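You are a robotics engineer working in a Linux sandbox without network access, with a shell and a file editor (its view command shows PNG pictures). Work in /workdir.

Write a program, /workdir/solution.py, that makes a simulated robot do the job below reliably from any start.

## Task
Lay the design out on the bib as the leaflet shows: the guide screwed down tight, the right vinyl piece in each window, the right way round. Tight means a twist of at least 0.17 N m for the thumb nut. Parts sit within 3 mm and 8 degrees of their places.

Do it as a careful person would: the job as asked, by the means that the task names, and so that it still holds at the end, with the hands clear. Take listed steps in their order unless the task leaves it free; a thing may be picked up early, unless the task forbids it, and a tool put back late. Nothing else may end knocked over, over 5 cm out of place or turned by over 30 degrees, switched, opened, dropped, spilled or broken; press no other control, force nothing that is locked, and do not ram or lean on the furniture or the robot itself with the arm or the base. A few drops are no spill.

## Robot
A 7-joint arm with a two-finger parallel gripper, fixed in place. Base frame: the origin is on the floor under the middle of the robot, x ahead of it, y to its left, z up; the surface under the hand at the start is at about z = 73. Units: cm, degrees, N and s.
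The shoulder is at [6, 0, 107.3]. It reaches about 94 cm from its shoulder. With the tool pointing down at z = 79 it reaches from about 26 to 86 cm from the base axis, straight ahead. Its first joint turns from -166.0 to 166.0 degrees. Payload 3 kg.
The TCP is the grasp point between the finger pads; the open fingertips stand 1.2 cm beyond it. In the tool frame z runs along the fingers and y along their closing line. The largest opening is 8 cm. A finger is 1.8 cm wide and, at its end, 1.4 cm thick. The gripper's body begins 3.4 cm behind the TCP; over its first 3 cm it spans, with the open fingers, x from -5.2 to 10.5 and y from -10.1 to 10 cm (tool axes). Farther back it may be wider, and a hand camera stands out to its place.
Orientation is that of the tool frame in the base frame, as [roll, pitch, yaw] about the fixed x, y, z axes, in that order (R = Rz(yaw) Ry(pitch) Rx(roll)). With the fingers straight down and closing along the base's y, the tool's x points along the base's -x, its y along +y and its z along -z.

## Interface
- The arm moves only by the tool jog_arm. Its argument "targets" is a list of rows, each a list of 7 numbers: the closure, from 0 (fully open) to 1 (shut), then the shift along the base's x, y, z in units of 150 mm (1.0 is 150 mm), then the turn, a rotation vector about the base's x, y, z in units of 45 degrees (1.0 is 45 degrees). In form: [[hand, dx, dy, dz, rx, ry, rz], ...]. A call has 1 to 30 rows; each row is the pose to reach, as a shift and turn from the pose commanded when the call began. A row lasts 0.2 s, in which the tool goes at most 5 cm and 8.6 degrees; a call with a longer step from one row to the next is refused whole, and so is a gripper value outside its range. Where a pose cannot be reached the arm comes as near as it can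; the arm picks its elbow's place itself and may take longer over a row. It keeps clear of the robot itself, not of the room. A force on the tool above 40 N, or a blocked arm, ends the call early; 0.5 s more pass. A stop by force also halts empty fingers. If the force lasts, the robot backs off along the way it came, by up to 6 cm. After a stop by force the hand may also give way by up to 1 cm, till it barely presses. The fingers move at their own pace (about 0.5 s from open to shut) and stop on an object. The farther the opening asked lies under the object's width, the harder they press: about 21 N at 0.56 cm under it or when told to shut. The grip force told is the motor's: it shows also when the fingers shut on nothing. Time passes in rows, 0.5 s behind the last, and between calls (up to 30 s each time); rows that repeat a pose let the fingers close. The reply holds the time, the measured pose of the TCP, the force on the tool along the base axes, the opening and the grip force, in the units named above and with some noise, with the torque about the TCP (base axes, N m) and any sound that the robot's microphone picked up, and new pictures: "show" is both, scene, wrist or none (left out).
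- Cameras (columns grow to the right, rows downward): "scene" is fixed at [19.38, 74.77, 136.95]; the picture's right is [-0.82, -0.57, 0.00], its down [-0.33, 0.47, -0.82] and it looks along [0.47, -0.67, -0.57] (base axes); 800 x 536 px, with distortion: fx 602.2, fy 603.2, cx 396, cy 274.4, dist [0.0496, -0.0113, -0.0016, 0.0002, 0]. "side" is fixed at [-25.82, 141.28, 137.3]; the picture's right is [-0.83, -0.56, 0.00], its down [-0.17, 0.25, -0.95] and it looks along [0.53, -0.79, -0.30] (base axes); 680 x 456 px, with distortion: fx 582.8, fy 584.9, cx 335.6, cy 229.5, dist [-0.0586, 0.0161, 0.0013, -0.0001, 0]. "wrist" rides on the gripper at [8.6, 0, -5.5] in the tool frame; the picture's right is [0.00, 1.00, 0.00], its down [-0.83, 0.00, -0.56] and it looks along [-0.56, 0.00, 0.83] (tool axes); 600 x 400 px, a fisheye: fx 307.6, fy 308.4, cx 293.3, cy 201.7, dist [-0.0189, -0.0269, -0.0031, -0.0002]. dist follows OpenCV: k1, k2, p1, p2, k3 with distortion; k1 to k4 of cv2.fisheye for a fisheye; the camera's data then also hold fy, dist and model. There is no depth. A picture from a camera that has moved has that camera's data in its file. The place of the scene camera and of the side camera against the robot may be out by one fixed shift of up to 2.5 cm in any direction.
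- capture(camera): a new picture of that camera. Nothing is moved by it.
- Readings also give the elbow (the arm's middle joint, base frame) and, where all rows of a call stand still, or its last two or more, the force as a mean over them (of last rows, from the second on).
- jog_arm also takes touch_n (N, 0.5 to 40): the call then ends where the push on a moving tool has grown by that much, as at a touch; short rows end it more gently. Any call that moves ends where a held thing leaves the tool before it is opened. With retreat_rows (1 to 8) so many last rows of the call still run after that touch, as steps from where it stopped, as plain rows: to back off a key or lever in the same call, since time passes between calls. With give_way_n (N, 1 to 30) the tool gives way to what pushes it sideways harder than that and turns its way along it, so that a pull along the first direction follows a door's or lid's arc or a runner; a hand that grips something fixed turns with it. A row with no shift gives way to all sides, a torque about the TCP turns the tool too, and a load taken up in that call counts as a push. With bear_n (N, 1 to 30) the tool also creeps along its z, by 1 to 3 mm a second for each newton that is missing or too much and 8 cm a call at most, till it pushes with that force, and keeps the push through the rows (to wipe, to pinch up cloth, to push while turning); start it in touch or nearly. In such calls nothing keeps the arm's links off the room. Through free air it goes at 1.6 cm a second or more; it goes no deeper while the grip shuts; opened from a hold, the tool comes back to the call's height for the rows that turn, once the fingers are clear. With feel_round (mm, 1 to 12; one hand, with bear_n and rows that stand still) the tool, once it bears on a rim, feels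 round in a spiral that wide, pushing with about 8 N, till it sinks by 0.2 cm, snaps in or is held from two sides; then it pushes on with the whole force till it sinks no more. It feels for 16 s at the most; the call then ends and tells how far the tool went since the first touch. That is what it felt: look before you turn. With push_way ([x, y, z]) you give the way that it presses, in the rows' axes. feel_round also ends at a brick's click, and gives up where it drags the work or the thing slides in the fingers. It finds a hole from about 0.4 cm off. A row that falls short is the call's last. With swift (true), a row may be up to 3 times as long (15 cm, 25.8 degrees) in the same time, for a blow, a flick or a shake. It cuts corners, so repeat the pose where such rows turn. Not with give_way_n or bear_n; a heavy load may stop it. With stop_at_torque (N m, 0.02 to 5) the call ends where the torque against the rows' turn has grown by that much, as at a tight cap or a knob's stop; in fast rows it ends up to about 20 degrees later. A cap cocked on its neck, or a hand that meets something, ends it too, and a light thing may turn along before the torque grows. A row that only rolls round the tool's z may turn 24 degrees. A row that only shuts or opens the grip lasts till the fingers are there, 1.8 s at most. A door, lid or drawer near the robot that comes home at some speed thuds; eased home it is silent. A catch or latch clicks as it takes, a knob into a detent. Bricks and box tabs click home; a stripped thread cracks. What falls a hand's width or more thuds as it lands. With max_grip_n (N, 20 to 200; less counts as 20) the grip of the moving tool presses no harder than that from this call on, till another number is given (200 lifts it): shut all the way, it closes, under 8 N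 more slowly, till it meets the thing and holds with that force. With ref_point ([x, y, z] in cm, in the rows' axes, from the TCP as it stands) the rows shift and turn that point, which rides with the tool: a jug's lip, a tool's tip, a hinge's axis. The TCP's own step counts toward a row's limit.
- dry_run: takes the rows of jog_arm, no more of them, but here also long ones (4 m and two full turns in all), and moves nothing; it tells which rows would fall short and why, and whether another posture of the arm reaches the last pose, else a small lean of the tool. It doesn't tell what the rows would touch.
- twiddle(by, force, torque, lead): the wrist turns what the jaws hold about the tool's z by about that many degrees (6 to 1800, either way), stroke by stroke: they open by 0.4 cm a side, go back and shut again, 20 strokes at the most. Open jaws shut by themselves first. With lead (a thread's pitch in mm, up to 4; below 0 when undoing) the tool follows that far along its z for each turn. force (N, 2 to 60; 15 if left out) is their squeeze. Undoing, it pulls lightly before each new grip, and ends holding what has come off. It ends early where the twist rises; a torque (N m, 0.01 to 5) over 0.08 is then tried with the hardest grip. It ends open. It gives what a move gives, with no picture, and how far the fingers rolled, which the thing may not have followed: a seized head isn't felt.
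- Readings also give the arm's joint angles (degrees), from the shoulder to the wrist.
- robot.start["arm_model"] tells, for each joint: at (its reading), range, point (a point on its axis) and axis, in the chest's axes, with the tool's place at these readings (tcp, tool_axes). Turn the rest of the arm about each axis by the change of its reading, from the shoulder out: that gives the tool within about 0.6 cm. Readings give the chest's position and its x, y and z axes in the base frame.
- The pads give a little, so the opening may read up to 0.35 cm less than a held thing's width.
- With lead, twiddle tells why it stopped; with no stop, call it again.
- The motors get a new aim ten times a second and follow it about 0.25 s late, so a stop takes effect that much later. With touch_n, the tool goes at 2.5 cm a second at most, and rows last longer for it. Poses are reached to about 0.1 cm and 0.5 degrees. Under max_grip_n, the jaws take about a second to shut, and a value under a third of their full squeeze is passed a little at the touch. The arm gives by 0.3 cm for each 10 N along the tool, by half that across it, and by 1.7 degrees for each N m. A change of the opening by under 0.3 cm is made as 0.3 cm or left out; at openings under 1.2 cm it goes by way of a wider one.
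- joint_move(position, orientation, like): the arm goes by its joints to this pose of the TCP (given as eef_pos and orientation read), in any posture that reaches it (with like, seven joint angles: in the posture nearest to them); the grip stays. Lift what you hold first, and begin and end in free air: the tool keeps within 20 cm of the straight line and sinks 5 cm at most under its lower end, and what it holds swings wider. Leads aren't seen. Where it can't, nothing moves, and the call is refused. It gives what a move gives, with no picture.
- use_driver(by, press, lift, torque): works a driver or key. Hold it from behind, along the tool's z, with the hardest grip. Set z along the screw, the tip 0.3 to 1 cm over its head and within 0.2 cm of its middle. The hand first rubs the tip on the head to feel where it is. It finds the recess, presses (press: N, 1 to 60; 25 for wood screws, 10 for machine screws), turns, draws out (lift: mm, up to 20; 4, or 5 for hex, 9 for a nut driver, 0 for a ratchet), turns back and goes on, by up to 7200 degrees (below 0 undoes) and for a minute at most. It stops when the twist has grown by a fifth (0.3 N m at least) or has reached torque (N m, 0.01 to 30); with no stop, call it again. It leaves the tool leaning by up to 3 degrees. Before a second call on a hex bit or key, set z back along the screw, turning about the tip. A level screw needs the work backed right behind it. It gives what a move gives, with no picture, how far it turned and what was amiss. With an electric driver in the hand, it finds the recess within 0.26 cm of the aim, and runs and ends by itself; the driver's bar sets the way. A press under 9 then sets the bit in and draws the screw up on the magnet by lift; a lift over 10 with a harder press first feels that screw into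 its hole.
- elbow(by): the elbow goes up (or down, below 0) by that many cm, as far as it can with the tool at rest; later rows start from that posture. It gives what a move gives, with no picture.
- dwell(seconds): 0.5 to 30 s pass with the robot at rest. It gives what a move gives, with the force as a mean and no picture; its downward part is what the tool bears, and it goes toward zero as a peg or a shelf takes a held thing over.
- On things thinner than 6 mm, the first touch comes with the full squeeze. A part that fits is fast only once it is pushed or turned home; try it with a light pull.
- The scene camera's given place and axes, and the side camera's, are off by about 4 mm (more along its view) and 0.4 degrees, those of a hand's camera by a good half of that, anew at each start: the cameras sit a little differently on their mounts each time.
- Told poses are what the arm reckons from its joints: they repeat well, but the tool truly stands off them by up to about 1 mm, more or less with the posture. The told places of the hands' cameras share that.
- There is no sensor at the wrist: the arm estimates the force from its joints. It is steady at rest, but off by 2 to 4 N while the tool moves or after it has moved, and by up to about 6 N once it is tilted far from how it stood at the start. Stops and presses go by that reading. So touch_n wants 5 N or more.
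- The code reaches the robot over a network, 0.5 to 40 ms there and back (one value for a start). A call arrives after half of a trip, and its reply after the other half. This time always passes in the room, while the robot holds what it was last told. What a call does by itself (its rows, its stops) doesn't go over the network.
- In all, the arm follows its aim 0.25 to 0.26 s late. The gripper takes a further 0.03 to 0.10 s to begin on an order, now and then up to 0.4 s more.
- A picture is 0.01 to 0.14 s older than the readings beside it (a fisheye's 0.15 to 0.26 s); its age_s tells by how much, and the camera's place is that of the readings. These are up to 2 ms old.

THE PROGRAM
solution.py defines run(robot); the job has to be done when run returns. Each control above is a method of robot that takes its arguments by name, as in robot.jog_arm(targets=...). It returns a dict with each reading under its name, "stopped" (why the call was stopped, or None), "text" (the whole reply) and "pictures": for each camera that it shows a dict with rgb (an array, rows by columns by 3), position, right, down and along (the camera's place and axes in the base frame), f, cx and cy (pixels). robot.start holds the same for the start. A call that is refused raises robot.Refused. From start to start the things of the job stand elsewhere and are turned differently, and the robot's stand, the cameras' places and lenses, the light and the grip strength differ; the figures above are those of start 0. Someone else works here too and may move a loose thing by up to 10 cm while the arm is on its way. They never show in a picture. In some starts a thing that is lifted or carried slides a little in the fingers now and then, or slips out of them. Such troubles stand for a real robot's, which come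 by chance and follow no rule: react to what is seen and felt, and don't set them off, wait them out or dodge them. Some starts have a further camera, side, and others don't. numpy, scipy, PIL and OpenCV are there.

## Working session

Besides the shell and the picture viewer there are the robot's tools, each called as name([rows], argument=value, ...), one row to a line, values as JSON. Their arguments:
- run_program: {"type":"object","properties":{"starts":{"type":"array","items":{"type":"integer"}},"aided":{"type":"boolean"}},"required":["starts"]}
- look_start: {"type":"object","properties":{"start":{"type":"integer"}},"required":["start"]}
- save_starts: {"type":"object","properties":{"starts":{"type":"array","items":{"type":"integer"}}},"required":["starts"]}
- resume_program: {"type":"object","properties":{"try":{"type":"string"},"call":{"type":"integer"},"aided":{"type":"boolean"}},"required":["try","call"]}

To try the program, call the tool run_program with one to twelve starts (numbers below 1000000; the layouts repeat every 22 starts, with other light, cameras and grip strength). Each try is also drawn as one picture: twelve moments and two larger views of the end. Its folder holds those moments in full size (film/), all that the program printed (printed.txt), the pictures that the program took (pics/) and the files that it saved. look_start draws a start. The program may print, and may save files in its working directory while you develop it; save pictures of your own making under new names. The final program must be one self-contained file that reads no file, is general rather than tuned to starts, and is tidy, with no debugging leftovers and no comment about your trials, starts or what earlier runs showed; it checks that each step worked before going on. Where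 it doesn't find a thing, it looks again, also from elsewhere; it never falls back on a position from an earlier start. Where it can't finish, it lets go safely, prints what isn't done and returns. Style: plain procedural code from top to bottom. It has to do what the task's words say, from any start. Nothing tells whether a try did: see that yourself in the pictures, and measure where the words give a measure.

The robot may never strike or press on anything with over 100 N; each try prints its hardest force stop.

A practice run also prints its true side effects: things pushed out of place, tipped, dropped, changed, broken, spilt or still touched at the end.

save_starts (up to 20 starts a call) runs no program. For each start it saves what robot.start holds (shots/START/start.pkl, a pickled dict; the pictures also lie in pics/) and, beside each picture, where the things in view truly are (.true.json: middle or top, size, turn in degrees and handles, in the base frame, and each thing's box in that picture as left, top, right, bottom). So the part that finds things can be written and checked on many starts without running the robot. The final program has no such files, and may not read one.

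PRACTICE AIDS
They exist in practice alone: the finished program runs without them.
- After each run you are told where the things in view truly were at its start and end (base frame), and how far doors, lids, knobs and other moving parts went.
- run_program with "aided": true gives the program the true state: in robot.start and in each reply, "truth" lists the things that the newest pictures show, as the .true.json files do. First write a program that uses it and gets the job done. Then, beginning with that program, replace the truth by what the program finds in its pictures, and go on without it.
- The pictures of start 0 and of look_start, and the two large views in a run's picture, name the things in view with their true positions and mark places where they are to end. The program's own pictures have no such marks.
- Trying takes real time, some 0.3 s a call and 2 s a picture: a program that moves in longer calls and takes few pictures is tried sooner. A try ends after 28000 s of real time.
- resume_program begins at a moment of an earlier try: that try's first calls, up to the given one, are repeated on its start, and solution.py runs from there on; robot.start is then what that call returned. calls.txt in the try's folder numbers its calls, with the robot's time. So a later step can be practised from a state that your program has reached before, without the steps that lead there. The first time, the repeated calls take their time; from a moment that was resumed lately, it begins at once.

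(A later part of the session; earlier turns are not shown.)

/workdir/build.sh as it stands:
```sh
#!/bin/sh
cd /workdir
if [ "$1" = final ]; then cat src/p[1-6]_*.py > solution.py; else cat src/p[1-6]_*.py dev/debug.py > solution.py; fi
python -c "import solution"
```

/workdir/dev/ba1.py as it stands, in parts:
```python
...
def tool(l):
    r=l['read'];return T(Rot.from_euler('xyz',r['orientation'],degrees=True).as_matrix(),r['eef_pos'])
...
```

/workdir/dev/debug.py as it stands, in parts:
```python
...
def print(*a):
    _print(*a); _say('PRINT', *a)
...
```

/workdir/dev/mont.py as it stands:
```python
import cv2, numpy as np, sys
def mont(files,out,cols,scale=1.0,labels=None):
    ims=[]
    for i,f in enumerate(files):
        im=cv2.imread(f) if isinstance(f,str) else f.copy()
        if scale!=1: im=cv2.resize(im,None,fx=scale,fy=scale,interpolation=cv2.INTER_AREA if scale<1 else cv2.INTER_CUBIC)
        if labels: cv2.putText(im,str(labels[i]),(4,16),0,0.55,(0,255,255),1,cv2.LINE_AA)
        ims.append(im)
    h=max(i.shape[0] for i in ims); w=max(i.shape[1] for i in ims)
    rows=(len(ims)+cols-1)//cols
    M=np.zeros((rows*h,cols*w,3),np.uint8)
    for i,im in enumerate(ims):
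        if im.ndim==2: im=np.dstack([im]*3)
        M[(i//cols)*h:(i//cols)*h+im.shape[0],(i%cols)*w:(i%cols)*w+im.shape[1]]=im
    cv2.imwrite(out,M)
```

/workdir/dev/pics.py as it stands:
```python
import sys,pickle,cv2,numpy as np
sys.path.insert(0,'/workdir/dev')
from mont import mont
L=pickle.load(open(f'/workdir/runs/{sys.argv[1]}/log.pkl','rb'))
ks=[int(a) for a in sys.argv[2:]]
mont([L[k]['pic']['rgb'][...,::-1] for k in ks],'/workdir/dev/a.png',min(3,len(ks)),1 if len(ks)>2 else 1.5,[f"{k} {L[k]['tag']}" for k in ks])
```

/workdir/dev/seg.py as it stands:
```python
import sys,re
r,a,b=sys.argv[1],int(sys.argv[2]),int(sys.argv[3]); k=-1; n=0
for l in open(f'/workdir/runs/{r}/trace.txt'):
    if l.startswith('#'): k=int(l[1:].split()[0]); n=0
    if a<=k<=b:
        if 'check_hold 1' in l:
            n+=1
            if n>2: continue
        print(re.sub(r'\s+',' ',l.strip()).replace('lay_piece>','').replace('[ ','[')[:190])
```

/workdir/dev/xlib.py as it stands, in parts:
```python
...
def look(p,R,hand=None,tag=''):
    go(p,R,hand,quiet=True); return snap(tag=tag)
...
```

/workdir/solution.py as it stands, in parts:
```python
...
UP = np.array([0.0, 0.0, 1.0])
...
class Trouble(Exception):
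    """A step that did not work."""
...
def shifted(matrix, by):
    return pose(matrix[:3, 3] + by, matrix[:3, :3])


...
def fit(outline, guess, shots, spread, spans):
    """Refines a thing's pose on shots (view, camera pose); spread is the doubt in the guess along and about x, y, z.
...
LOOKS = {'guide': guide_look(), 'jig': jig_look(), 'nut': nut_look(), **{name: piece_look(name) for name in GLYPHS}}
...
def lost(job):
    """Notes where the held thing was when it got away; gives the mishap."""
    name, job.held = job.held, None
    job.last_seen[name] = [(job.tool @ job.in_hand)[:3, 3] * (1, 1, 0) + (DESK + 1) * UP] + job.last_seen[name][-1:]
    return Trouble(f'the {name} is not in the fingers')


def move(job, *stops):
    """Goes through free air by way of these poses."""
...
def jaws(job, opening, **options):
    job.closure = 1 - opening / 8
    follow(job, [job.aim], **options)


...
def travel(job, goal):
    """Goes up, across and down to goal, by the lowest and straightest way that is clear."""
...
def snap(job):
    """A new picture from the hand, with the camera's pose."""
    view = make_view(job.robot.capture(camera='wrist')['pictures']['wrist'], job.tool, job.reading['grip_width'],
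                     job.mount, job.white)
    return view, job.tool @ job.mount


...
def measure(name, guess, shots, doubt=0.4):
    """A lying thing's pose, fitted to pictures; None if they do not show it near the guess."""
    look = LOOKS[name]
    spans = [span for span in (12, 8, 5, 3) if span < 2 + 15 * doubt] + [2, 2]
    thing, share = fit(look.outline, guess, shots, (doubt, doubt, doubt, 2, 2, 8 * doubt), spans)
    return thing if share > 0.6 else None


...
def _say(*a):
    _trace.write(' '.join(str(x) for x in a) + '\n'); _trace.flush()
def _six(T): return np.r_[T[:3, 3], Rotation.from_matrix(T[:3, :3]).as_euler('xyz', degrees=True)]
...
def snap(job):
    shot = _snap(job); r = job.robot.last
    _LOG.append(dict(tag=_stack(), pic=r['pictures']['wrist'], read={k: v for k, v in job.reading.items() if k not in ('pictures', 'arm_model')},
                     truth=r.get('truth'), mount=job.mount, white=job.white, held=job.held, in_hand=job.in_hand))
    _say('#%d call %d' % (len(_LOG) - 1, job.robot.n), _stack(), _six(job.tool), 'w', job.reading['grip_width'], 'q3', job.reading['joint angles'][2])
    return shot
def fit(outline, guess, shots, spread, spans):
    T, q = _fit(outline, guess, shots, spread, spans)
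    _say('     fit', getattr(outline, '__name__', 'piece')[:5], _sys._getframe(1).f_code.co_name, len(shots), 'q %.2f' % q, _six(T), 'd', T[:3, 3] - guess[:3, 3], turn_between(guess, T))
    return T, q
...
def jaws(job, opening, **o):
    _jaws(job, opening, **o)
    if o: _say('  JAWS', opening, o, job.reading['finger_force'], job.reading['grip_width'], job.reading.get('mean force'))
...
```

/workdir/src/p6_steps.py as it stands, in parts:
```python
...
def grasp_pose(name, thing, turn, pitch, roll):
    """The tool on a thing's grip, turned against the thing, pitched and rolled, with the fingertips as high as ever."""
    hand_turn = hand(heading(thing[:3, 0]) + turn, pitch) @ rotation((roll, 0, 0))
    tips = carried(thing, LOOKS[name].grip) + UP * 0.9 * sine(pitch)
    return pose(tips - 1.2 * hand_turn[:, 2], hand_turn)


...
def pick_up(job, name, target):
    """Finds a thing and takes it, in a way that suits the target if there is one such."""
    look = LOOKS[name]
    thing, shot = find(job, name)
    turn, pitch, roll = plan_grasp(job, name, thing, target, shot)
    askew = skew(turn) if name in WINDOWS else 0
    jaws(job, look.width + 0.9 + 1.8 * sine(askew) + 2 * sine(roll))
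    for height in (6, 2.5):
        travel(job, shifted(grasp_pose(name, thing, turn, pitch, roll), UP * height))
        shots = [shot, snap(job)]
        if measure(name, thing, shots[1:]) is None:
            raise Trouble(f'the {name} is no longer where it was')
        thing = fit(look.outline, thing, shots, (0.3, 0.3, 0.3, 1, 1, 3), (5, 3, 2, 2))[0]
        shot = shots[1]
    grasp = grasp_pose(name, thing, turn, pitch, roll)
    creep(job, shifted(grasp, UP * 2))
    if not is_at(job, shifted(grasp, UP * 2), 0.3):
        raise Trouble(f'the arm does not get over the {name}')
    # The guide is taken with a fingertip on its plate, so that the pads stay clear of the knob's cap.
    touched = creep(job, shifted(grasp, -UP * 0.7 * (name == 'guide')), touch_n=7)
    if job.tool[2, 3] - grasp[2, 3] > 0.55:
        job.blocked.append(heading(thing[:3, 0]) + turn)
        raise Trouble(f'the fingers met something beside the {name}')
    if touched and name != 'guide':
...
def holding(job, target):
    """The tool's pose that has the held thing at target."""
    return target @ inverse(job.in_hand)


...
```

```bash
cd /workdir; python - <<'E'
p='src/p6_steps.py'; s=open(p).read()
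old=s[s.index("    for height in (6, 2.5):"):s.index("    grasp = grasp_pose(name, thing, turn, pitch, roll)\n")]
new='''    shots = [shot]
    for height in (6, 2.5):
        travel(job, shifted(grasp_pose(name, thing, turn, pitch, roll), UP * height))
        shots.append(snap(job))
        if measure(name, thing, shots[-1:]) is None:
            raise Trouble(f'the {name} is no longer where it was')
        thing = fit(look.outline, thing, shots, (0.3, 0.3, 0.3, 0.5, 0.5, 3), (5, 3, 2, 2))[0]
'''
s=s.replace(old,new); open(p,'w').write(s)
E
cat > dev/drops.py <<'E'


# ================================================================ development only: staged drops
_put, _check = put, check_hold
_TODO = {'guide': 'source', 'nut': 'target', 'L': 'source', 'C': 'target', 'heart': 'target', 'diamond': 'mid'}
def put(job, target, height):
    name = job.held
    where = _TODO.pop(name, None)
    if where is None:
        return _put(job, target, height)
    rng = np.random.default_rng(int(job.reading['clock'] * 100))
    if where == 'source':
        move(job, shifted(job.aim, UP * rng.uniform(0, 1.5)))
    elif where == 'mid':
        goal = shifted(holding(job, target), UP * (height + 1.5))
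        travel(job, shifted(goal, (job.aim[:3, 3] - goal[:3, 3]) * (0.5, 0.5, 0) + UP * 2))
    else:
        travel(job, shifted(holding(job, target), (*rng.uniform(-0.3, 0.3, 2), height + rng.uniform(0, 1.5))))
    _say('  STAGED DROP', name, where, _six(job.tool @ job.in_hand))
    held, job.held = job.held, None
    jaws(job, LOOKS[name].width + 1.0)
    job.held = held
    t = job.robot.capture(camera='scene').get('truth') or []
    _say('  AFTER', [(x['name'][:9], x['centre'], x['yaw']) for x in t if np.linalg.norm(np.array(x['centre'][:2]) - job.tool[:2, 3]) < 10])
    raise lost(job)
E
./build.sh; cat dev/drops.py >> solution.py; python -c "import solution"
```

```text
(no output)
```

run_program(starts=[212,213,214,215,216,217], aided=true)

```text
start 212: the program ran to its end; ended at 2910 s after 1412 calls; force stops 0; side effects: none; picture: runs/042_start212/film.png
truly, at the start (base frame, cm): pressing jig middle [58.7, 0.3, 75.0], turned -12.0 degrees; vinyl letter middle [49.6, -20.8, 74.0], turned 33.0 degrees; vinyl letter middle [49.2, -32.2, 74.0], turned 7.0 degrees; vinyl heart motif middle [69.1, -18.3, 74.5], turned -19.0 degrees; vinyl letter middle [66.4, -28.0, 74.5], turned -94.0 degrees; vinyl letter middle [78.5, -22.0, 74.5], turned -55.0 degrees; vinyl diamond motif middle [73.6, -28.0, 74.5], turned -87.0 degrees; vinyl letter middle [75.9, -37.8, 74.5], turned 69.0 degrees; vinyl flower motif middle [82.7, -35.8, 74.5], turned 83.0 degrees; placement guide middle [69.3, 42.6, 75.0], turned 177.0 degrees; thumb nut middle [56.0, 22.1, 73.7], turned 152.0 degrees; thumb nut middle [73.8, 30.1, 74.2], turned 87.0 degrees
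truly, at the end (base frame, cm): pressing jig middle [58.6, 0.4, 75.0], turned -12.0 degrees; vinyl letter middle [62.8, 2.8, 76.4], turned -12.0 degrees; vinyl letter middle [55.8, 4.2, 76.4], turned -12.0 degrees; vinyl heart motif middle [58.1, -2.7, 76.4], turned -12.0 degrees; vinyl letter middle [66.4, 2.1, 76.4], turned -11.0 degrees; vinyl letter middle [52.2, 4.8, 76.4], turned -12.0 degrees; vinyl diamond motif middle [68.4, -19.8, 73.6], turned -7.0 degrees; vinyl letter middle [59.4, 3.5, 76.4], turned -12.0 degrees; vinyl flower motif middle [54.8, -0.7, 76.4], turned -11.0 degrees; placement guide middle [59.0, 1.7, 76.9], turned -11.0 degrees; thumb nut middle [47.7, -2.0, 76.5], turned 112.0 degrees; thumb nut middle [67.7, -6.1, 76.5], turned 49.0 degrees; vinyl star motif middle [59.2, -28.0, 74.5], turned -98.0 degrees; vinyl ring motif middle [66.4, -35.2, 74.5], turned -85.0 degrees; transfer tray middle [70.0, -28.0, 73.6], turned -90.0 degrees
Mishap: the guide is not in the fingers.
Mishap: the nut is not in the fingers.
Mishap: the L is no longer where it was.
Mishap: the L is not in the fingers.
Mishap: the C is not in the fingers.
Mishap: the heart is not in the fingers.
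Mishap: the diamond is not in the fingers.
Mishap: the diamond is nowhere to be seen.
Mishap: the diamond is nowhere to be seen.
Mishap: the diamond is nowhere to be seen.
Mishap: the diamond is nowhere to be seen.
Mishap: the diamond is nowhere to be seen.
Mishap: the diamond is nowhere to be seen.
Mishap: the diamond is nowhere to be seen.
Stopped, as it went wrong eight times. Not done: the diamond, the last look

start 213: the program ran to its end; ended at 2807 s after 512 calls; force stops 0; side effects: none; picture: runs/042_start213/film.png
truly, at the start (base frame, cm): pressing jig middle [67.6, 9.5, 75.0], turned -91.0 degrees; vinyl letter middle [45.4, -30.1, 74.0], turned -129.0 degrees; vinyl letter middle [59.2, -30.2, 74.5], turned -87.0 degrees; vinyl heart motif middle [80.7, -28.8, 74.5], turned -126.0 degrees; vinyl letter middle [65.5, -19.4, 74.5], turned 103.0 degrees; vinyl letter middle [82.3, -17.3, 74.5], turned -134.0 degrees; vinyl diamond motif middle [72.7, -24.3, 74.5], turned 86.0 degrees; vinyl letter middle [73.6, -30.2, 74.5], turned -80.0 degrees; vinyl flower motif middle [74.7, -13.7, 74.5], turned 131.0 degrees; placement guide middle [68.0, 44.4, 75.0], turned -2.0 degrees; thumb nut middle [63.3, 34.0, 74.2], turned 88.0 degrees; thumb nut middle [69.7, 32.5, 74.2], turned 174.0 degrees; vinyl star motif middle [59.2, -23.0, 74.5], turned -98.0 degrees; transfer tray middle [70.0, -23.0, 73.6], turned -90.0 degrees
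truly, at the end (base frame, cm): pressing jig middle [67.3, 9.5, 75.0], turned -92.0 degrees; vinyl letter middle [45.4, -30.1, 74.0], turned -129.0 degrees; vinyl letter middle [59.2, -30.2, 74.5], turned -87.0 degrees; vinyl heart motif middle [80.7, -28.8, 74.5], turned -126.0 degrees; vinyl letter middle [65.5, -19.4, 74.5], turned 103.0 degrees; vinyl letter middle [82.3, -17.3, 74.5], turned -134.0 degrees; vinyl diamond motif middle [72.7, -24.3, 74.5], turned 86.0 degrees; vinyl letter middle [73.6, -30.2, 74.5], turned -80.0 degrees; vinyl flower motif middle [74.7, -13.7, 74.5], turned 131.0 degrees; placement guide middle [68.7, 9.4, 76.9], turned -92.0 degrees; thumb nut middle [63.1, 19.8, 76.5], turned 33.0 degrees; thumb nut middle [62.5, -0.5, 76.5], turned -65.0 degrees; vinyl star motif middle [59.2, -23.0, 74.5], turned -98.0 degrees; transfer tray middle [70.0, -23.0, 73.6], turned -90.0 degrees; vinyl ring motif middle [66.4, -30.2, 74.5], turned -85.0 degrees
Mishap: the guide is not in the fingers.
Mishap: the nut is not in the fingers.
Mishap: the nut does not sit on its stud.
Mishap: the nut does not get tight.
Mishap: the nut does not get tight.
Mishap: the nut does not get tight.
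Mishap: the nut does not sit on its stud.
Mishap: the nut does not get tight.
Mishap: the nut does not get tight.
Mishap: the nut is no longer where it was.
Stopped, as it went wrong eight times. Not done: nut 2, the L, the U, the C, the K, the Y, the flower, the heart, the diamond, the last look

start 214: the program ran to its end; ended at 2048 s after 940 calls; force stops 0; side effects: none; picture: runs/042_start214/film.png
truly, at the start (base frame, cm): pressing jig middle [66.9, 14.3, 75.0], turned -98.0 degrees; vinyl letter middle [47.7, -17.6, 74.0], turned 173.0 degrees; vinyl letter middle [59.2, -25.2, 74.5], turned -87.0 degrees; vinyl heart motif middle [63.5, -11.0, 74.5], turned -164.0 degrees; vinyl letter middle [66.4, -18.0, 74.5], turned -94.0 degrees; vinyl letter middle [81.0, -23.4, 74.5], turned -42.0 degrees; vinyl diamond motif middle [76.8, -10.9, 74.5], turned -156.0 degrees; vinyl letter middle [73.6, -25.2, 74.5], turned -80.0 degrees; vinyl flower motif middle [73.8, -18.5, 74.5], turned 38.0 degrees; placement guide middle [71.8, 52.9, 75.0], turned -179.0 degrees; thumb nut middle [61.3, 39.1, 74.2], turned 56.0 degrees; thumb nut middle [74.8, 39.8, 74.2], turned 179.0 degrees; vinyl star motif middle [59.2, -18.0, 74.5], turned -98.0 degrees; transfer tray middle [70.0, -18.0, 73.6], turned -90.0 degrees
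truly, at the end (base frame, cm): pressing jig middle [66.8, 14.4, 75.0], turned -98.0 degrees; vinyl letter middle [69.4, 10.3, 76.4], turned -98.0 degrees; vinyl letter middle [70.4, 17.5, 76.4], turned -98.0 degrees; vinyl heart motif middle [63.7, 14.8, 76.4], turned -98.0 degrees; vinyl letter middle [68.9, 6.7, 76.4], turned -98.0 degrees; vinyl letter middle [71.0, 21.0, 76.4], turned -98.0 degrees; vinyl diamond motif middle [69.4, -3.7, 74.7], turned -96.0 degrees; vinyl letter middle [69.9, 13.9, 76.4], turned -98.0 degrees; vinyl flower motif middle [65.4, 18.1, 76.4], turned -98.0 degrees; placement guide middle [68.2, 14.1, 76.9], turned -98.0 degrees; thumb nut middle [60.9, 4.9, 76.5], turned 2.0 degrees; thumb nut middle [63.7, 25.1, 76.5], turned 151.0 degrees; vinyl star motif middle [59.2, -18.0, 74.5], turned -98.0 degrees; transfer tray middle [70.0, -18.0, 73.6], turned -90.0 degrees; vinyl ring motif middle [66.4, -25.2, 74.5], turned -85.0 degrees
Mishap: the guide is not in the fingers.
Mishap: the nut is not in the fingers.
Mishap: the L is not in the fingers.
Mishap: the C is not in the fingers.
Mishap: the heart is not in the fingers.
Mishap: the diamond is not in the fingers.
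Mishap: the diamond is no longer where it was.
Mishap: the diamond is no longer where it was.
Mishap: the diamond is nowhere to be seen.
Mishap: the diamond is nowhere to be seen.
Mishap: the diamond is no longer where it was.
Mishap: the diamond is no longer where it was.
Mishap: the diamond is no longer where it was.
Stopped, as it went wrong eight times. Not done: the diamond, the last look

start 215: the program ran to its end; ended at 788 s after 424 calls; force stops 0; side effects: none; picture: runs/042_start215/film.png
truly, at the start (base frame, cm): pressing jig middle [67.3, 7.9, 75.0], turned -177.0 degrees; vinyl letter middle [48.9, -15.6, 74.0], turned -66.0 degrees; vinyl letter middle [58.0, -32.8, 74.5], turned -42.0 degrees; vinyl heart motif middle [67.3, -20.4, 74.5], turned 88.0 degrees; vinyl letter middle [76.9, -17.6, 74.5], turned -59.0 degrees; vinyl letter middle [83.0, -17.1, 74.5], turned -45.0 degrees; vinyl diamond motif middle [73.6, -23.0, 74.5], turned -87.0 degrees; vinyl letter middle [77.5, -28.4, 74.5], turned -165.0 degrees; vinyl flower motif middle [80.8, -23.0, 74.5], turned -94.0 degrees; placement guide middle [70.0, 45.1, 75.0], turned -180.0 degrees; thumb nut middle [66.6, 30.7, 74.2], turned 47.0 degrees; thumb nut middle [78.6, 32.2, 74.2], turned 69.0 degrees
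truly, at the end (base frame, cm): pressing jig middle [67.3, 7.9, 75.0], turned -177.0 degrees; vinyl letter middle [48.9, -15.6, 74.0], turned -66.0 degrees; vinyl letter middle [58.0, -32.8, 74.5], turned -42.0 degrees; vinyl heart motif middle [67.3, -20.4, 74.5], turned 88.0 degrees; vinyl letter middle [76.9, -17.6, 74.5], turned -59.0 degrees; vinyl letter middle [83.0, -17.1, 74.5], turned -45.0 degrees; vinyl diamond motif middle [73.6, -23.0, 74.5], turned -87.0 degrees; vinyl letter middle [77.5, -28.4, 74.5], turned -165.0 degrees; vinyl flower motif middle [80.8, -23.0, 74.5], turned -94.0 degrees; placement guide middle [67.5, 6.4, 76.9], turned -177.0 degrees; thumb nut middle [77.3, 12.9, 77.1], turned -18.0 degrees; thumb nut middle [75.5, 11.4, 76.7], turned 118.0 degrees; vinyl star motif middle [59.2, -23.0, 74.5], turned -98.0 degrees; guide tray middle [69.8, 41.4, 73.6], turned -90.0 degrees
Mishap: the guide is not in the fingers.
Mishap: the nut is not in the fingers.
Mishap: the guide is no longer where it was.
Mishap: the nut is no longer where it was.
Mishap: the arm does not get the nut over its place.
Mishap: the nut does not go down into its place.
Mishap: the nut does not sit on its stud.
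Mishap: the nut is no longer where it was.
Mishap: the arm does not get the nut over its place.
Stopped, as it went wrong eight times. Not done: nut 1, nut 2, the L, the U, the C, the K, the Y, the flower, the heart, the diamond, the last look

start 216: the program ran to its end; ended at 1498 s after 645 calls; force stops 0; side effects: none; picture: runs/042_start216/film.png
truly, at the start (base frame, cm): pressing jig middle [59.4, -2.4, 75.0], turned -179.0 degrees; vinyl letter middle [59.7, -27.2, 74.5], turned 23.0 degrees; vinyl letter middle [48.9, -27.9, 74.0], turned 9.0 degrees; vinyl heart motif middle [69.8, -28.1, 74.5], turned 147.0 degrees; vinyl letter middle [83.4, -40.3, 74.5], turned -19.0 degrees; vinyl letter middle [80.1, -26.8, 74.5], turned 152.0 degrees; vinyl diamond motif middle [73.7, -36.1, 74.5], turned 30.0 degrees; vinyl letter middle [73.5, -42.6, 74.5], turned 0.0 degrees; vinyl flower motif middle [65.7, -34.5, 74.5], turned 114.0 degrees; placement guide middle [69.2, 35.5, 75.0], turned 178.0 degrees; thumb nut middle [58.0, 22.5, 74.2], turned 126.0 degrees; thumb nut middle [82.9, 23.7, 74.2], turned 126.0 degrees; vinyl star motif middle [59.2, -33.0, 74.5], turned -98.0 degrees; transfer tray middle [70.0, -33.0, 73.6], turned -90.0 degrees; vinyl ring motif middle [66.4, -40.2, 74.5], turned -85.0 degrees
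truly, at the end (base frame, cm): pressing jig middle [59.3, -2.4, 75.0], turned -179.0 degrees; vinyl letter middle [55.8, -5.6, 76.4], turned -179.0 degrees; vinyl letter middle [63.0, -5.5, 76.4], turned -179.0 degrees; vinyl heart motif middle [59.3, 0.6, 76.4], turned -179.0 degrees; vinyl letter middle [52.2, -5.7, 76.4], turned -179.0 degrees; vinyl letter middle [66.6, -5.4, 76.4], turned -179.0 degrees; vinyl diamond motif middle [55.7, -0.6, 76.4], turned -179.0 degrees; vinyl letter middle [59.5, -5.5, 76.4], turned -179.0 degrees; vinyl flower motif middle [62.9, -0.4, 76.4], turned -178.0 degrees; placement guide middle [59.3, -3.7, 76.9], turned -179.0 degrees; thumb nut middle [49.0, 1.9, 76.5], turned 68.0 degrees; thumb nut middle [69.4, 2.4, 76.5], turned 147.0 degrees; vinyl star motif middle [59.2, -33.0, 74.5], turned -98.0 degrees; transfer tray middle [70.0, -33.0, 73.6], turned -90.0 degrees
Mishap: the guide is not in the fingers.
Mishap: the nut is not in the fingers.
Mishap: the L is not in the fingers.
Mishap: the C is not in the fingers.
Mishap: the heart is not in the fingers.
Mishap: the diamond is not in the fingers.
Done.

start 217: the program ran to its end; ended at 2856 s after 1390 calls; force stops 0; side effects: none; picture: runs/042_start217/film.png
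truly, at the start (base frame, cm): pressing jig middle [67.9, 4.1, 75.0], turned -93.0 degrees; vinyl letter middle [48.8, -29.3, 74.0], turned -2.0 degrees; vinyl letter middle [57.2, -34.5, 74.5], turned 154.0 degrees; vinyl heart motif middle [79.3, -20.7, 74.5], turned -78.0 degrees; vinyl letter middle [65.2, -27.0, 74.5], turned -148.0 degrees; vinyl letter middle [72.8, -29.1, 74.5], turned 6.0 degrees; vinyl diamond motif middle [83.2, -28.1, 74.5], turned -143.0 degrees; vinyl letter middle [73.3, -18.7, 74.5], turned 128.0 degrees; vinyl flower motif middle [81.0, -35.5, 74.5], turned 141.0 degrees; placement guide middle [69.1, 41.5, 75.0], turned 179.0 degrees; thumb nut middle [65.4, 28.4, 74.2], turned 107.0 degrees; thumb nut middle [69.6, 29.2, 74.2], turned 2.0 degrees; guide tray middle [69.1, 38.4, 73.6], turned -91.0 degrees
truly, at the end (base frame, cm): pressing jig middle [67.8, 4.1, 75.0], turned -93.0 degrees; vinyl letter middle [70.8, 0.3, 76.4], turned -93.0 degrees; vinyl letter middle [71.2, 7.7, 76.4], turned -93.0 degrees; vinyl heart motif middle [64.8, 4.4, 76.4], turned -93.0 degrees; vinyl letter middle [70.7, -3.2, 76.4], turned -93.0 degrees; vinyl letter middle [71.4, 11.1, 76.4], turned -93.0 degrees; vinyl diamond motif middle [74.4, -13.0, 75.2], turned -34.0 degrees; vinyl letter middle [71.0, 4.0, 76.4], turned -93.0 degrees; vinyl flower motif middle [66.2, 7.9, 76.4], turned -93.0 degrees; placement guide middle [69.2, 4.1, 76.9], turned -93.0 degrees; thumb nut middle [63.9, 14.6, 76.5], turned 93.0 degrees; thumb nut middle [62.8, -5.8, 76.5], turned -52.0 degrees; vinyl star motif middle [59.3, -28.0, 74.5], turned -98.0 degrees; transfer tray middle [70.2, -28.1, 73.6], turned -90.0 degrees; vinyl ring motif middle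 [66.5, -35.2, 74.5], turned -85.0 degrees
Mishap: the guide is not in the fingers.
Mishap: the nut is not in the fingers.
Mishap: the L is not in the fingers.
Mishap: the C is not in the fingers.
Mishap: the heart is not in the fingers.
Mishap: the diamond is not in the fingers.
Mishap: the diamond is nowhere to be seen.
Mishap: the diamond is nowhere to be seen.
Mishap: the diamond is nowhere to be seen.
Mishap: the diamond is nowhere to be seen.
Mishap: the diamond is nowhere to be seen.
Mishap: the diamond is nowhere to be seen.
Mishap: the diamond is nowhere to be seen.
Stopped, as it went wrong eight times. Not done: the diamond, the last look
```

```bash
cd /workdir; for r in runs/042_*; do echo $r; grep -E "STAGED|AFTER" $r/trace.txt | cut -c1-260; done
```

```text
runs/042_start212
  STAGED DROP guide source [ 59.02   1.75  83.08   0.71  -0.37 -11.42]
  AFTER [('pressing ', [58.7, 0.3, 75.0], -12.0), ('placement', [59.0, 1.6, 76.9], -12.0)]
  STAGED DROP nut target [ 47.8   -1.89  78.54  -0.03   0.25 -21.36]
  AFTER [('thumb nut', [47.8, -2.0, 77.1], 130.0)]
  STAGED DROP L source [ 79.17 -30.89  76.46   0.32  -0.23 -57.31]
  AFTER [('vinyl let', [79.2, -31.1, 74.5], -57.0), ('vinyl dia', [73.6, -28.0, 74.5], -87.0), ('vinyl let', [75.9, -37.8, 74.5], 69.0), ('vinyl flo', [82.7, -35.8, 74.5], 83.0)]
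  STAGED DROP C target [ 59.13   3.87  77.39   0.32   0.49 -11.37]
  AFTER [('pressing ', [58.6, 0.3, 75.0], -12.0), ('vinyl let', [55.8, 4.2, 76.4], -12.0), ('vinyl let', [52.2, 4.8, 76.4], -12.0), ('vinyl let', [59.2, 3.6, 76.6], -12.0), ('placement', [59.0, 1.7, 76.9], -11.0)]
  STAGED DROP heart target [ 57.99  -2.73  76.98  -0.12   0.11 -11.28]
  AFTER [('pressing ', [58.6, 0.4, 75.0], -12.0), ('vinyl let', [62.8, 2.8, 76.4], -12.0), ('vinyl let', [55.8, 4.2, 76.4], -12.0), ('vinyl hea', [58.0, -2.8, 76.6], -11.0), ('vinyl let', [66.4, 2.1, 76.4], -11.0), ('vinyl let', [52.2, 4.8, 76.4], -12.0), ('vi
  STAGED DROP diamond mid [ 68.47 -15.78  79.73  -0.35  -0.08 -11.75]
  AFTER [('vinyl dia', [68.4, -19.8, 73.6], -7.0), ('thumb nut', [67.7, -6.1, 76.5], 49.0)]
runs/042_start213
  STAGED DROP guide source [ 68.82   9.34  83.69  -0.16   0.11 -91.31]
  AFTER [('pressing ', [67.6, 9.5, 75.0], -91.0), ('placement', [68.9, 9.5, 76.9], -91.0)]
  STAGED DROP nut target [ 63.13  19.57  78.98   0.     0.29 -11.37]
  AFTER [('thumb nut', [62.4, 18.5, 77.0], 130.0)]
runs/042_start214
  STAGED DROP guide source [ 68.1   14.14  83.22   0.1   -0.1  -98.37]
  AFTER [('pressing ', [66.9, 14.3, 75.0], -98.0), ('placement', [68.3, 14.1, 76.9], -98.0)]
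  STAGED DROP nut target [63.84 24.98 78.68 -0.48  0.14 -7.8 ]
  AFTER [('thumb nut', [63.8, 25.1, 77.1], 168.0)]
  STAGED DROP L source [ 80.99 -23.4   76.27   0.13   0.09 -41.93]
  AFTER [('vinyl let', [81.1, -23.4, 74.5], -41.0), ('vinyl let', [73.6, -25.2, 74.5], -80.0), ('vinyl flo', [73.8, -18.5, 74.5], 38.0)]
  STAGED DROP C target [ 69.91  13.99  76.93  -0.13  -0.05 -97.98]
  AFTER [('pressing ', [66.8, 14.4, 75.0], -98.0), ('vinyl let', [70.4, 17.5, 76.4], -98.0), ('vinyl let', [71.0, 21.0, 76.4], -98.0), ('vinyl let', [70.0, 13.9, 76.6], -97.0), ('placement', [68.1, 14.1, 76.9], -98.0)]
  STAGED DROP heart target [ 63.54  14.96  76.24  -0.11  -0.22 -98.31]
  AFTER [('pressing ', [66.8, 14.4, 75.0], -98.0), ('vinyl let', [69.4, 10.3, 76.4], -98.0), ('vinyl let', [70.4, 17.5, 76.4], -98.0), ('vinyl hea', [63.7, 14.8, 76.8], -99.0), ('vinyl let', [68.9, 6.7, 76.4], -98.0), ('vinyl let', [71.0, 21.0, 76.4], -98.0), 
  STAGED DROP diamond mid [ 70.06  -0.7   79.74  -0.13  -0.09 -97.86]
  AFTER [('vinyl let', [68.9, 6.7, 76.4], -98.0), ('vinyl dia', [69.4, -3.7, 74.7], -96.0)]
runs/042_start215
  STAGED DROP guide source [  67.25    6.49   84.21    0.12    0.02 -176.79]
  AFTER [('pressing ', [67.3, 7.9, 75.0], -177.0), ('placement', [67.4, 6.5, 76.9], -177.0)]
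  STAGED DROP nut target [77.13 12.64 78.91 -0.   -0.08 32.79]
  AFTER [('thumb nut', [76.8, 11.6, 77.0], 157.0)]
runs/042_start216
  STAGED DROP guide source [  59.5    -3.68   82.98    0.07   -0.28 -179.09]
  AFTER [('pressing ', [59.4, -2.4, 75.0], -179.0), ('placement', [59.5, -3.8, 76.9], -179.0)]
  STAGED DROP nut target [69.69  2.32 79.19 -0.41  0.09 40.98]
  AFTER [('thumb nut', [69.5, 2.3, 77.1], 168.0)]
  STAGED DROP L source [ 80.09 -26.76  76.34   0.06   0.4  151.38]
  AFTER [('vinyl hea', [69.8, -28.1, 74.5], 147.0), ('vinyl let', [80.0, -26.8, 74.5], 151.0), ('vinyl dia', [73.7, -36.1, 74.5], 30.0)]
  STAGED DROP C target [  59.49   -5.69   77.05    0.14    0.4  -178.84]
  AFTER [('pressing ', [59.3, -2.4, 75.0], -179.0), ('vinyl let', [63.0, -5.5, 76.4], -179.0), ('vinyl let', [66.6, -5.4, 76.4], -179.0), ('vinyl let', [59.3, -5.5, 76.4], -179.0), ('placement', [59.3, -3.7, 76.9], -179.0)]
  STAGED DROP heart target [  58.94    0.44   76.86    0.07   -0.08 -178.72]
  AFTER [('pressing ', [59.3, -2.4, 75.0], -179.0), ('vinyl let', [55.8, -5.6, 76.4], -179.0), ('vinyl let', [63.0, -5.5, 76.4], -179.0), ('vinyl hea', [58.9, 0.4, 76.8], -179.0), ('vinyl let', [52.2, -5.7, 76.4], -179.0), ('vinyl let', [66.6, -5.4, 76.4], -17
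  STAGED DROP diamond mid [  64.22  -16.71   79.75   -0.16    0.02 -178.96]
  AFTER [('vinyl dia', [64.1, -16.8, 74.0], -180.0)]
runs/042_start217
  STAGED DROP guide source [ 69.1    4.17  82.74   0.03   0.32 -93.22]
  AFTER [('pressing ', [67.9, 4.1, 75.0], -93.0), ('placement', [69.3, 4.1, 76.9], -93.0)]
  STAGED DROP L source [ 72.74 -29.01  75.09   0.05  -0.11   6.59]
  AFTER [('vinyl hea', [79.3, -20.7, 74.5], -78.0), ('vinyl let', [65.2, -27.0, 74.5], -148.0), ('vinyl let', [72.8, -29.1, 74.5], 7.0), ('vinyl let', [73.3, -18.7, 74.5], 128.0), ('transfer ', [70.0, -28.0, 73.6], -90.0), ('vinyl rin', [66.4, -35.2, 74.5], -8
  STAGED DROP C target [ 70.93   4.18  77.76  -0.1    0.41 -93.21]
  AFTER [('pressing ', [67.8, 4.1, 75.0], -93.0), ('vinyl let', [71.2, 7.7, 76.4], -93.0), ('vinyl let', [71.4, 11.1, 76.4], -93.0), ('vinyl let', [71.0, 4.0, 76.6], -93.0), ('placement', [69.2, 4.1, 76.9], -93.0)]
  STAGED DROP heart target [ 64.5    4.13  76.89  -0.07   0.01 -92.89]
  AFTER [('pressing ', [67.8, 4.1, 75.0], -93.0), ('vinyl let', [70.8, 0.3, 76.4], -93.0), ('vinyl let', [71.2, 7.7, 76.4], -93.0), ('vinyl hea', [64.7, 4.2, 76.8], -93.0), ('vinyl let', [70.7, -3.2, 76.4], -93.0), ('vinyl let', [71.4, 11.1, 76.4], -93.0), ('v
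  STAGED DROP diamond mid [ 74.02 -14.21  79.68  -0.14  -0.07 -93.22]
  AFTER [('vinyl dia', [74.4, -13.0, 75.2], -34.0)]
```

```bash
cd /workdir; grep -nE "^==|PRINT|TW|STAGED|AFTER|PLAN|STOP|find_stud 2" runs/042_start213/trace.txt | cut -c1-200 | head -120
```

```text
1:== get_bearings () call 0 clock 0.0
12:== calibrate () call 26 clock 46.5
32:== seat_guide () call 57 clock 107.2
39:  PLAN guide (180, -9, 0)
47:  creep DOWN STOP [0.03 0.01 0.71] [ 0.    0.   -0.08] None
55:  STAGED DROP guide source [ 68.82   9.34  83.69  -0.16   0.11 -91.31]
56:  AFTER [('pressing ', [67.6, 9.5, 75.0], -91.0), ('placement', [68.9, 9.5, 76.9], -91.0)]
57:PRINT Mishap: the guide is not in the fingers.
64:  PLAN guide (180, 0, 0)
72:  creep DOWN STOP [ 0.08 -0.    0.68] [0.1  0.1  0.04] None
92:== fasten ((-10.2, -5.8),) call 126 clock 231.1
97:     fit nut_o find_stud 2 q 0.17 [ 63.22  19.74  76.26   0.14  -0.51 -91.45] d [-0.12 -0.05  0.2 ] [-0.51 -0.12 -0.  ]
100:  PLAN nut (80, 0, 0)
111:  STAGED DROP nut target [ 63.13  19.57  78.98   0.     0.29 -11.37]
112:  AFTER [('thumb nut', [62.4, 18.5, 77.0], 130.0)]
113:PRINT Mishap: the nut is not in the fingers.
118:     fit nut_o find_stud 2 q 0.22 [ 63.33  19.77  76.27  -0.08   0.11 -91.44] d [-0.01  0.01  0.17] [ 0.11  0.08 -0.  ]
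123:  PLAN nut (110, 0, 0)
165:  creep DOWN STOP [-0.04  0.   -0.05] [0.12 0.12 0.03] [1.75, 0.77, 1.03]
170:     fit nut_o find_stud 2 q 0.86 [ 63.32  19.76  76.4   -0.04   0.81 -91.04] d [-0.02 -0.02  0.3 ] [0.81 0.02 0.  ]
172:  TW [1080.0, None, [63.27, 19.69, 77.58], [43.4, 40.5, -24.0, 112.1, 29.8, 33.4, 116.1], 3.78]
173:  TW after () False [21.8, 34.5, -2.7, 113.8, 1.8, 32.2, -23.0]
175:  TW [1050.0, None, [63.2, 19.7, 77.41], [41.4, 40.1, -21.8, 112.3, 27.0, 32.6, 110.8], 3.78]
176:  TW after () False [14.9, 34.7, 4.1, 113.8, -5.4, 32.0, -22.6]
178:  TW [32.0, 'the twist at the wrist rose to the torque asked for', [63.24, 19.82, 77.67], [11.1, 37.3, 7.7, 113.1, -9.3, 30.5, -35.4], 3.78]
179:  TW after () True [8.9, 34.9, 10.0, 113.7, -10.9, 32.4, -43.6]
194:     fit nut_o find_stud 2 q 0.87 [ 63.26  19.76  75.79  -0.49   0.87 -91.04] d [-0.03 -0.02 -0.3 ] [0.88 0.47 0.  ]
195:== fasten ((10.2, -5.8),) call 235 clock 590.4
200:     fit nut_o find_stud 2 q 0.18 [ 62.74  -0.73  76.23  -0.78  -0.16 -91.07] d [-0.07 -0.04  0.13] [-0.15  0.78  0.  ]
214:  PLAN nut (90, 0, 0)
302:     fit nut_o find_stud 2 q 0.54 [ 62.71  -0.68  75.59  -1.19   0.4  -91.03] d [-0.11  0.01 -0.51] [0.42 1.18 0.  ]
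303:PRINT Mishap: the nut does not sit on its stud.
309:     fit nut_o find_stud 2 q 0.59 [ 62.79  -0.75  75.52   0.71  -0.32 -91.09] d [-0.05 -0.   -0.58] [-0.34 -0.7   0.01]
311:  TW [1080.0, None, [62.8, -0.66, 77.57], [29.4, 37.6, -28.0, 119.7, 33.7, 31.0, 113.2], 3.76]
312:  TW after () False [1.2, 30.0, -1.6, 122.8, 1.4, 26.7, -23.1]
314:  TW [1060.0, None, [62.8, -0.63, 77.55], [28.8, 37.2, -27.2, 120.3, 34.4, 29.5, 115.3], 3.76]
315:  TW after () False [5.6, 30.3, -5.8, 122.2, 5.8, 28.2, -23.3]
317:  TW [1060.0, None, [62.82, -0.84, 77.59], [29.8, 37.7, -28.5, 120.0, 36.0, 30.3, 116.7], 3.76]
318:  TW after () False [10.5, 30.7, -10.5, 121.9, 11.0, 28.5, -23.9]
320:  TW [1050.0, None, [62.94, -0.76, 77.59], [29.0, 37.7, -28.0, 119.2, 34.7, 31.6, 110.4], 3.76]
321:  TW after () False [0.2, 30.1, -0.9, 122.5, -0.4, 27.0, -21.8]
323:  TW [1060.0, None, [62.84, -0.68, 77.53], [28.5, 37.3, -27.1, 119.9, 33.9, 30.3, 115.4], 3.76]
324:  TW after () False [4.7, 30.2, -4.9, 122.4, 4.3, 27.6, -21.8]
325:PRINT Mishap: the nut does not get tight.
330:     fit nut_o find_stud 2 q 0.66 [ 62.78  -0.7   75.51  -0.65   0.93 -90.93] d [-0.04  0.09 -0.61] [ 0.94  0.64 -0.01]
332:  TW [1080.0, None, [62.83, -0.76, 77.53], [29.0, 37.4, -27.6, 120.2, 35.1, 29.6, 111.6], 3.76]
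333:  TW after () False [1.8, 30.3, -2.4, 122.0, 2.6, 28.3, -22.8]
335:  TW [1060.0, None, [62.68, -0.76, 77.56], [29.6, 37.4, -28.1, 120.4, 34.9, 29.7, 115.8], 3.76]
336:  TW after () False [5.0, 30.2, -5.4, 122.3, 6.7, 28.2, -24.1]
338:  TW [1060.0, None, [62.75, -0.79, 77.52], [29.7, 37.9, -28.6, 119.6, 35.5, 31.5, 117.7], 3.76]
339:  TW after () False [10.3, 30.6, -10.3, 122.5, 9.7, 27.6, -23.2]
341:  TW [1050.0, None, [62.79, -0.77, 77.52], [28.7, 37.5, -27.5, 119.8, 34.8, 30.6, 109.8], 3.76]
342:  TW after () False [0.0, 30.2, -0.7, 122.2, -0.4, 27.8, -21.7]
344:  TW [1060.0, None, [62.82, -0.69, 77.57], [27.8, 37.0, -26.5, 120.1, 34.3, 30.0, 114.6], 3.76]
345:  TW after () False [5.3, 30.4, -5.5, 121.8, 4.4, 28.7, -21.5]
346:PRINT Mishap: the nut does not get tight.
351:     fit nut_o find_stud 2 q 0.73 [ 62.81  -0.66  75.42   1.32   0.74 -91.17] d [ 0.05  0.07 -0.7 ] [ 0.71 -1.34  0.  ]
353:  TW [1080.0, None, [62.68, -0.68, 77.57], [28.7, 37.2, -27.3, 120.3, 34.6, 30.1, 111.7], 3.76]
354:  TW after () False [2.1, 30.1, -2.5, 122.5, 2.0, 27.8, -22.1]
356:  TW [1060.0, None, [62.76, -0.73, 77.61], [28.8, 37.2, -27.5, 120.1, 34.5, 30.4, 116.2], 3.76]
357:  TW after () False [10.0, 30.5, -10.0, 122.2, 9.7, 28.3, -23.5]
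359:  TW [1050.0, None, [62.75, -0.6, 77.56], [29.3, 37.4, -27.8, 120.1, 34.9, 30.3, 110.7], 3.76]
360:  TW after () False [2.5, 30.0, -2.8, 122.5, 2.2, 27.7, -22.3]
362:  TW [1060.0, None, [62.65, -0.63, 77.56], [29.5, 37.4, -28.0, 120.3, 34.8, 30.3, 116.0], 3.76]
363:  TW after () False [10.3, 30.5, -10.1, 122.5, 10.6, 28.0, -24.1]
365:  TW [1050.0, None, [62.63, -0.61, 77.6], [30.8, 37.7, -29.1, 120.3, 34.9, 30.3, 110.8], 3.76]
366:  TW after () False [2.2, 29.7, -2.6, 123.2, 3.6, 26.7, -24.1]
367:PRINT Mishap: the nut does not get tight.
372:     fit nut_o find_stud 2 q 0.52 [ 62.6   -0.62  75.59  -0.14  -0.13 -91.42] d [-0.05  0.1  -0.52] [-0.13  0.14  0.  ]
375:  PLAN nut (0, 0, 0)
463:     fit nut_o find_stud 2 q 0.40 [ 62.59  -0.66  75.82  -0.98   0.34 -91.4 ] d [-0.06  0.04 -0.28] [0.37 0.97 0.  ]
464:PRINT Mishap: the nut does not sit on its stud.
469:     fit nut_o find_stud 2 q 0.62 [ 62.67  -0.68  75.47   0.16  -1.74 -91.43] d [ 0.05  0.01 -0.64] [-1.75 -0.12  0.  ]
471:  TW [1080.0, None, [62.68, -0.57, 77.57], [28.9, 37.3, -27.5, 119.8, 33.7, 31.2, 113.3], 3.76]
472:  TW after () False [1.6, 29.8, -1.9, 123.0, 1.2, 26.9, -22.5]
474:  TW [1060.0, None, [62.59, -0.69, 77.52], [28.6, 37.1, -27.3, 120.3, 34.3, 30.2, 115.5], 3.76]
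475:  TW after () False [4.9, 30.0, -5.1, 122.8, 4.5, 27.5, -22.7]
477:  TW [1060.0, None, [62.62, -0.7, 77.58], [29.8, 37.4, -28.3, 120.3, 35.1, 30.3, 116.9], 3.76]
478:  TW after () False [9.8, 30.4, -9.7, 122.5, 10.3, 28.0, -24.2]
480:  TW [1050.0, None, [62.57, -0.77, 77.55], [29.6, 37.3, -28.0, 120.7, 35.2, 29.5, 109.8], 3.76]
481:  TW after () False [-0.5, 30.0, -0.3, 122.6, 0.7, 27.9, -23.0]
483:  TW [1060.0, None, [62.59, -0.6, 77.68], [28.7, 36.9, -27.3, 120.5, 33.9, 30.2, 115.4], 3.76]
484:  TW after () False [5.2, 29.8, -5.4, 122.9, 5.0, 27.6, -22.9]
485:PRINT Mishap: the nut does not get tight.
490:     fit nut_o find_stud 2 q 0.67 [ 62.55  -0.6   75.47  -1.15   0.28 -91.47] d [-0.04  0.11 -0.64] [ 0.31  1.14 -0.01]
492:  TW [1080.0, None, [62.53, -0.64, 77.6], [29.5, 37.1, -27.8, 120.9, 34.9, 29.3, 111.8], 3.76]
493:  TW after () False [1.8, 29.8, -2.3, 122.8, 2.5, 27.7, -22.6]
495:  TW [1060.0, None, [62.51, -0.64, 77.5], [29.8, 37.2, -28.0, 121.0, 35.3, 29.1, 116.3], 3.76]
496:  TW after () False [8.8, 30.4, -8.9, 122.2, 10.3, 29.0, -24.1]
498:  TW [1050.0, None, [62.44, -0.61, 77.61], [29.0, 36.9, -27.4, 120.8, 34.9, 30.0, 109.4], 3.76]
499:  TW after () False [0.0, 29.6, -0.6, 123.1, -0.1, 27.4, -22.2]
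501:  TW [1060.0, None, [62.4, -0.59, 77.63], [29.2, 36.7, -27.3, 121.2, 34.0, 29.0, 114.8], 3.76]
502:  TW after () False [4.8, 29.7, -5.0, 123.1, 5.4, 27.8, -23.6]
504:  TW [1060.0, None, [62.48, -0.55, 77.58], [29.1, 37.1, -27.6, 120.5, 35.6, 30.4, 116.3], 3.76]
505:  TW after () False [6.6, 30.1, -6.6, 122.6, 5.5, 28.2, -22.0]
506:PRINT Mishap: the nut does not get tight.
511:     fit nut_o find_stud 2 q 0.50 [ 62.44  -0.62  75.61   0.62  -0.27 -91.77] d [-0.03  0.07 -0.51] [-0.28 -0.61 -0.  ]
514:  PLAN nut (90, 0, 0)
517:PRINT Mishap: the nut is no longer where it was.
518:PRINT Stopped, as it went wrong eight times. Not done: nut 2, the L, the U, the C, the K, the Y, the flower, the heart, the diamond, the last look
519:== withdraw () call 508 clock 2797.3
```

```bash
cd /workdir; cat > dev/slides.py <<'E'
import re,sys,glob,numpy as np
np.set_printoptions(suppress=True,precision=2,linewidth=200)
vec=lambda s:[np.array(x.split(),float) for x in re.findall(r'\[([-\d\. e]+)\]',s)]
for r in sorted(glob.glob('/workdir/runs/'+sys.argv[1])):
    T=open(r+'/trace.txt').read().split('\n'); plan=''
    for i,l in enumerate(T):
        if 'PLAN' in l: plan=l.strip()
        if l.startswith('#') and 'check_hold' in l:
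            fs=[]
            for m in T[i+1:i+30]:
                if 'check_hold' in m and 'fit' in m: fs.append(m)
                else: break
            if len(fs)<2: continue
            q=[float(re.search(r'q ([\d.]+)',m).group(1)) for m in fs]
            b=1+int(np.argmax(q[1:])); v=vec(fs[b])
            if len(fs)>2 or abs(v[1]).max()>0.2 or abs(v[2]).max()>2: print(r[-12:],l.split()[0],l.split()[3][-25:],plan,'q',q[0],q[b],len(fs),v[1],v[2])
E
python dev/slides.py '0[34][341]_*'
```

```text
Traceback (most recent call last):
  File "/workdir/dev/slides.py", line 5, in <module>
    T=open(r+'/trace.txt').read().split('\n'); plan=''
      ~~~~^^^^^^^^^^^^^^^^
FileNotFoundError: [Errno 2] No such file or directory: '/workdir/runs/031_start9/trace.txt'
```

```bash
cd /workdir; python dev/seg.py 042_start213 44 62 | grep -E "^#|PLAN|PRINT|measure" | cut -c1-170; python dev/pics.py 042_start213 45 46 47 55 56 57
```

```text
#44 call 171 fasten>pick_up [63.38 33.97 81.12 179.9 0. -70.2 ] w 3.32 q3 -1.6
fit nut_o measure 1 q 0.89 [63.33 33.96 73.58 0.54 0.15 -0. ] d [0.02 -0.06 0.06] [-0.37 -0.04 0. ]
#45 call 174 fasten>pick_up [63.39 33.96 77.67 179.9 0. -70.2 ] w 3.32 q3 -1.2
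fit nut_o measure 1 q 0.86 [63.32 33.98 73.57 1.18 0.11 0.02] d [0.01 -0.02 0.03] [0.3 -0.11 -0.01]
#46 call 179 fasten>pick_up>check_hold [63.28 33.99 76.7 179.9 0. -69.7 ] w 2.38 q3 -0.8
#47 call 182 fasten>put>put>check_hold [63.38 19.81 80.86 -179.9 -0.5 -111.2 ] w 2.38 q3 -10.4
#48 call 184 fasten>put>put>check_hold [63.39 19.83 79.39 -179.9 -0.5 -111.2 ] w 2.38 q3 -9.9
fit guide remeasure_guide 1 q 0.96 [68.88 9.41 75.79 0.03 -0.01 -91.49] d [0.01 -0.01 0. ] [-0.01 -0.03 -0.05]
#49 call 192 fasten>find_stud>inspect>look_at [60.93 20.31 84.03 179.9 -4.1 -16. ] w 7.96 q3 5.7
#50 call 194 fasten>find_stud>inspect>look_at [64.4 22.02 84.11 179.9 -4.1 -115.9 ] w 7.96 q3 -12.0
fit guide remeasure_guide 2 q 0.94 [68.84 9.38 75.79 0.04 0.02 -91.04] d [-0.05 -0.03 -0.01] [0.02 -0.04 0.45]
fit jig_o remeasure_jig 2 q 0.77 [67.59 9.48 73.07 -0.01 0.01 -91.41] d [0.01 0.03 -0.01] [0. 0. 0.07]
#51 call 229 fasten>find_stud>inspect>look_at [60.87 20.25 84.02 -179.8 -4.2 -15.9 ] w 8.0 q3 26.7
#52 call 235 fasten>find_stud>inspect>look_at [64.26 21.94 84.01 180. -3.9 -115.7 ] w 8.0 q3 0.2
fit guide remeasure_guide 2 q 0.96 [68.83 9.37 75.78 0.04 0.03 -91.03] d [-0.01 -0. -0.01] [0.03 -0.04 0.01]
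fit jig_o remeasure_jig 2 q 0.82 [67.56 9.47 73.06 -0.01 0.01 -91.32] d [-0.03 -0.01 -0. ] [0. 0. 0.1]
#53 call 239 fasten>find_stud>inspect>look_at [62.29 1.71 84.01 -179.9 -3.8 -81. ] w 8.0 q3 2.8
#54 call 241 fasten>find_stud>inspect>look_at [65.33 -0.7 84.01 180. -3.8 179.3 ] w 8.0 q3 -13.4
fit guide remeasure_guide 2 q 0.97 [68.85 9.35 75.78 0.08 0.02 -91.07] d [0.01 -0.02 0. ] [0.02 -0.08 -0.03]
fit jig_o remeasure_jig 2 q 0.78 [67.54 9.4 73.09 -0.01 0.01 -91.3 ] d [-0.02 -0.07 0.02] [0. -0. 0.01]
#55 call 245 fasten>pick_up>find>survey [42. -21.03 100.01 -179.8 -15.1 -160. ] w 8.0 q3 -26.3
#56 call 251 fasten>pick_up>find>survey [42.02 7.01 99.96 179.8 -15. -159.9 ] w 8.0 q3 20.6
#57 call 253 fasten>pick_up>find>survey [42.03 35.05 99.94 179.8 -15. -159.9 ] w 8.0 q3 37.7
#58 call 259 fasten>pick_up>find>survey [42.01 61.95 100.01 -179.9 -14.9 -160.1 ] w 8.0 q3 1.4
#59 call 261 fasten>pick_up>find>survey [56.37 55.76 100.01 -180. -10.1 -159.8 ] w 8.0 q3 -1.1
#60 call 263 fasten>pick_up>find>survey [61.96 34.98 99.98 179.9 -10.1 -159.8 ] w 8.0 q3 -7.9
#61 call 265 fasten>pick_up>find>survey [62.02 6.93 100.05 179.9 -10.1 -159.8 ] w 8.0 q3 -15.8
#62 call 267 fasten>pick_up>find>survey [62.02 -21.01 100.01 -180. -10.1 -159.8 ] w 8.0 q3 -27.8
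```

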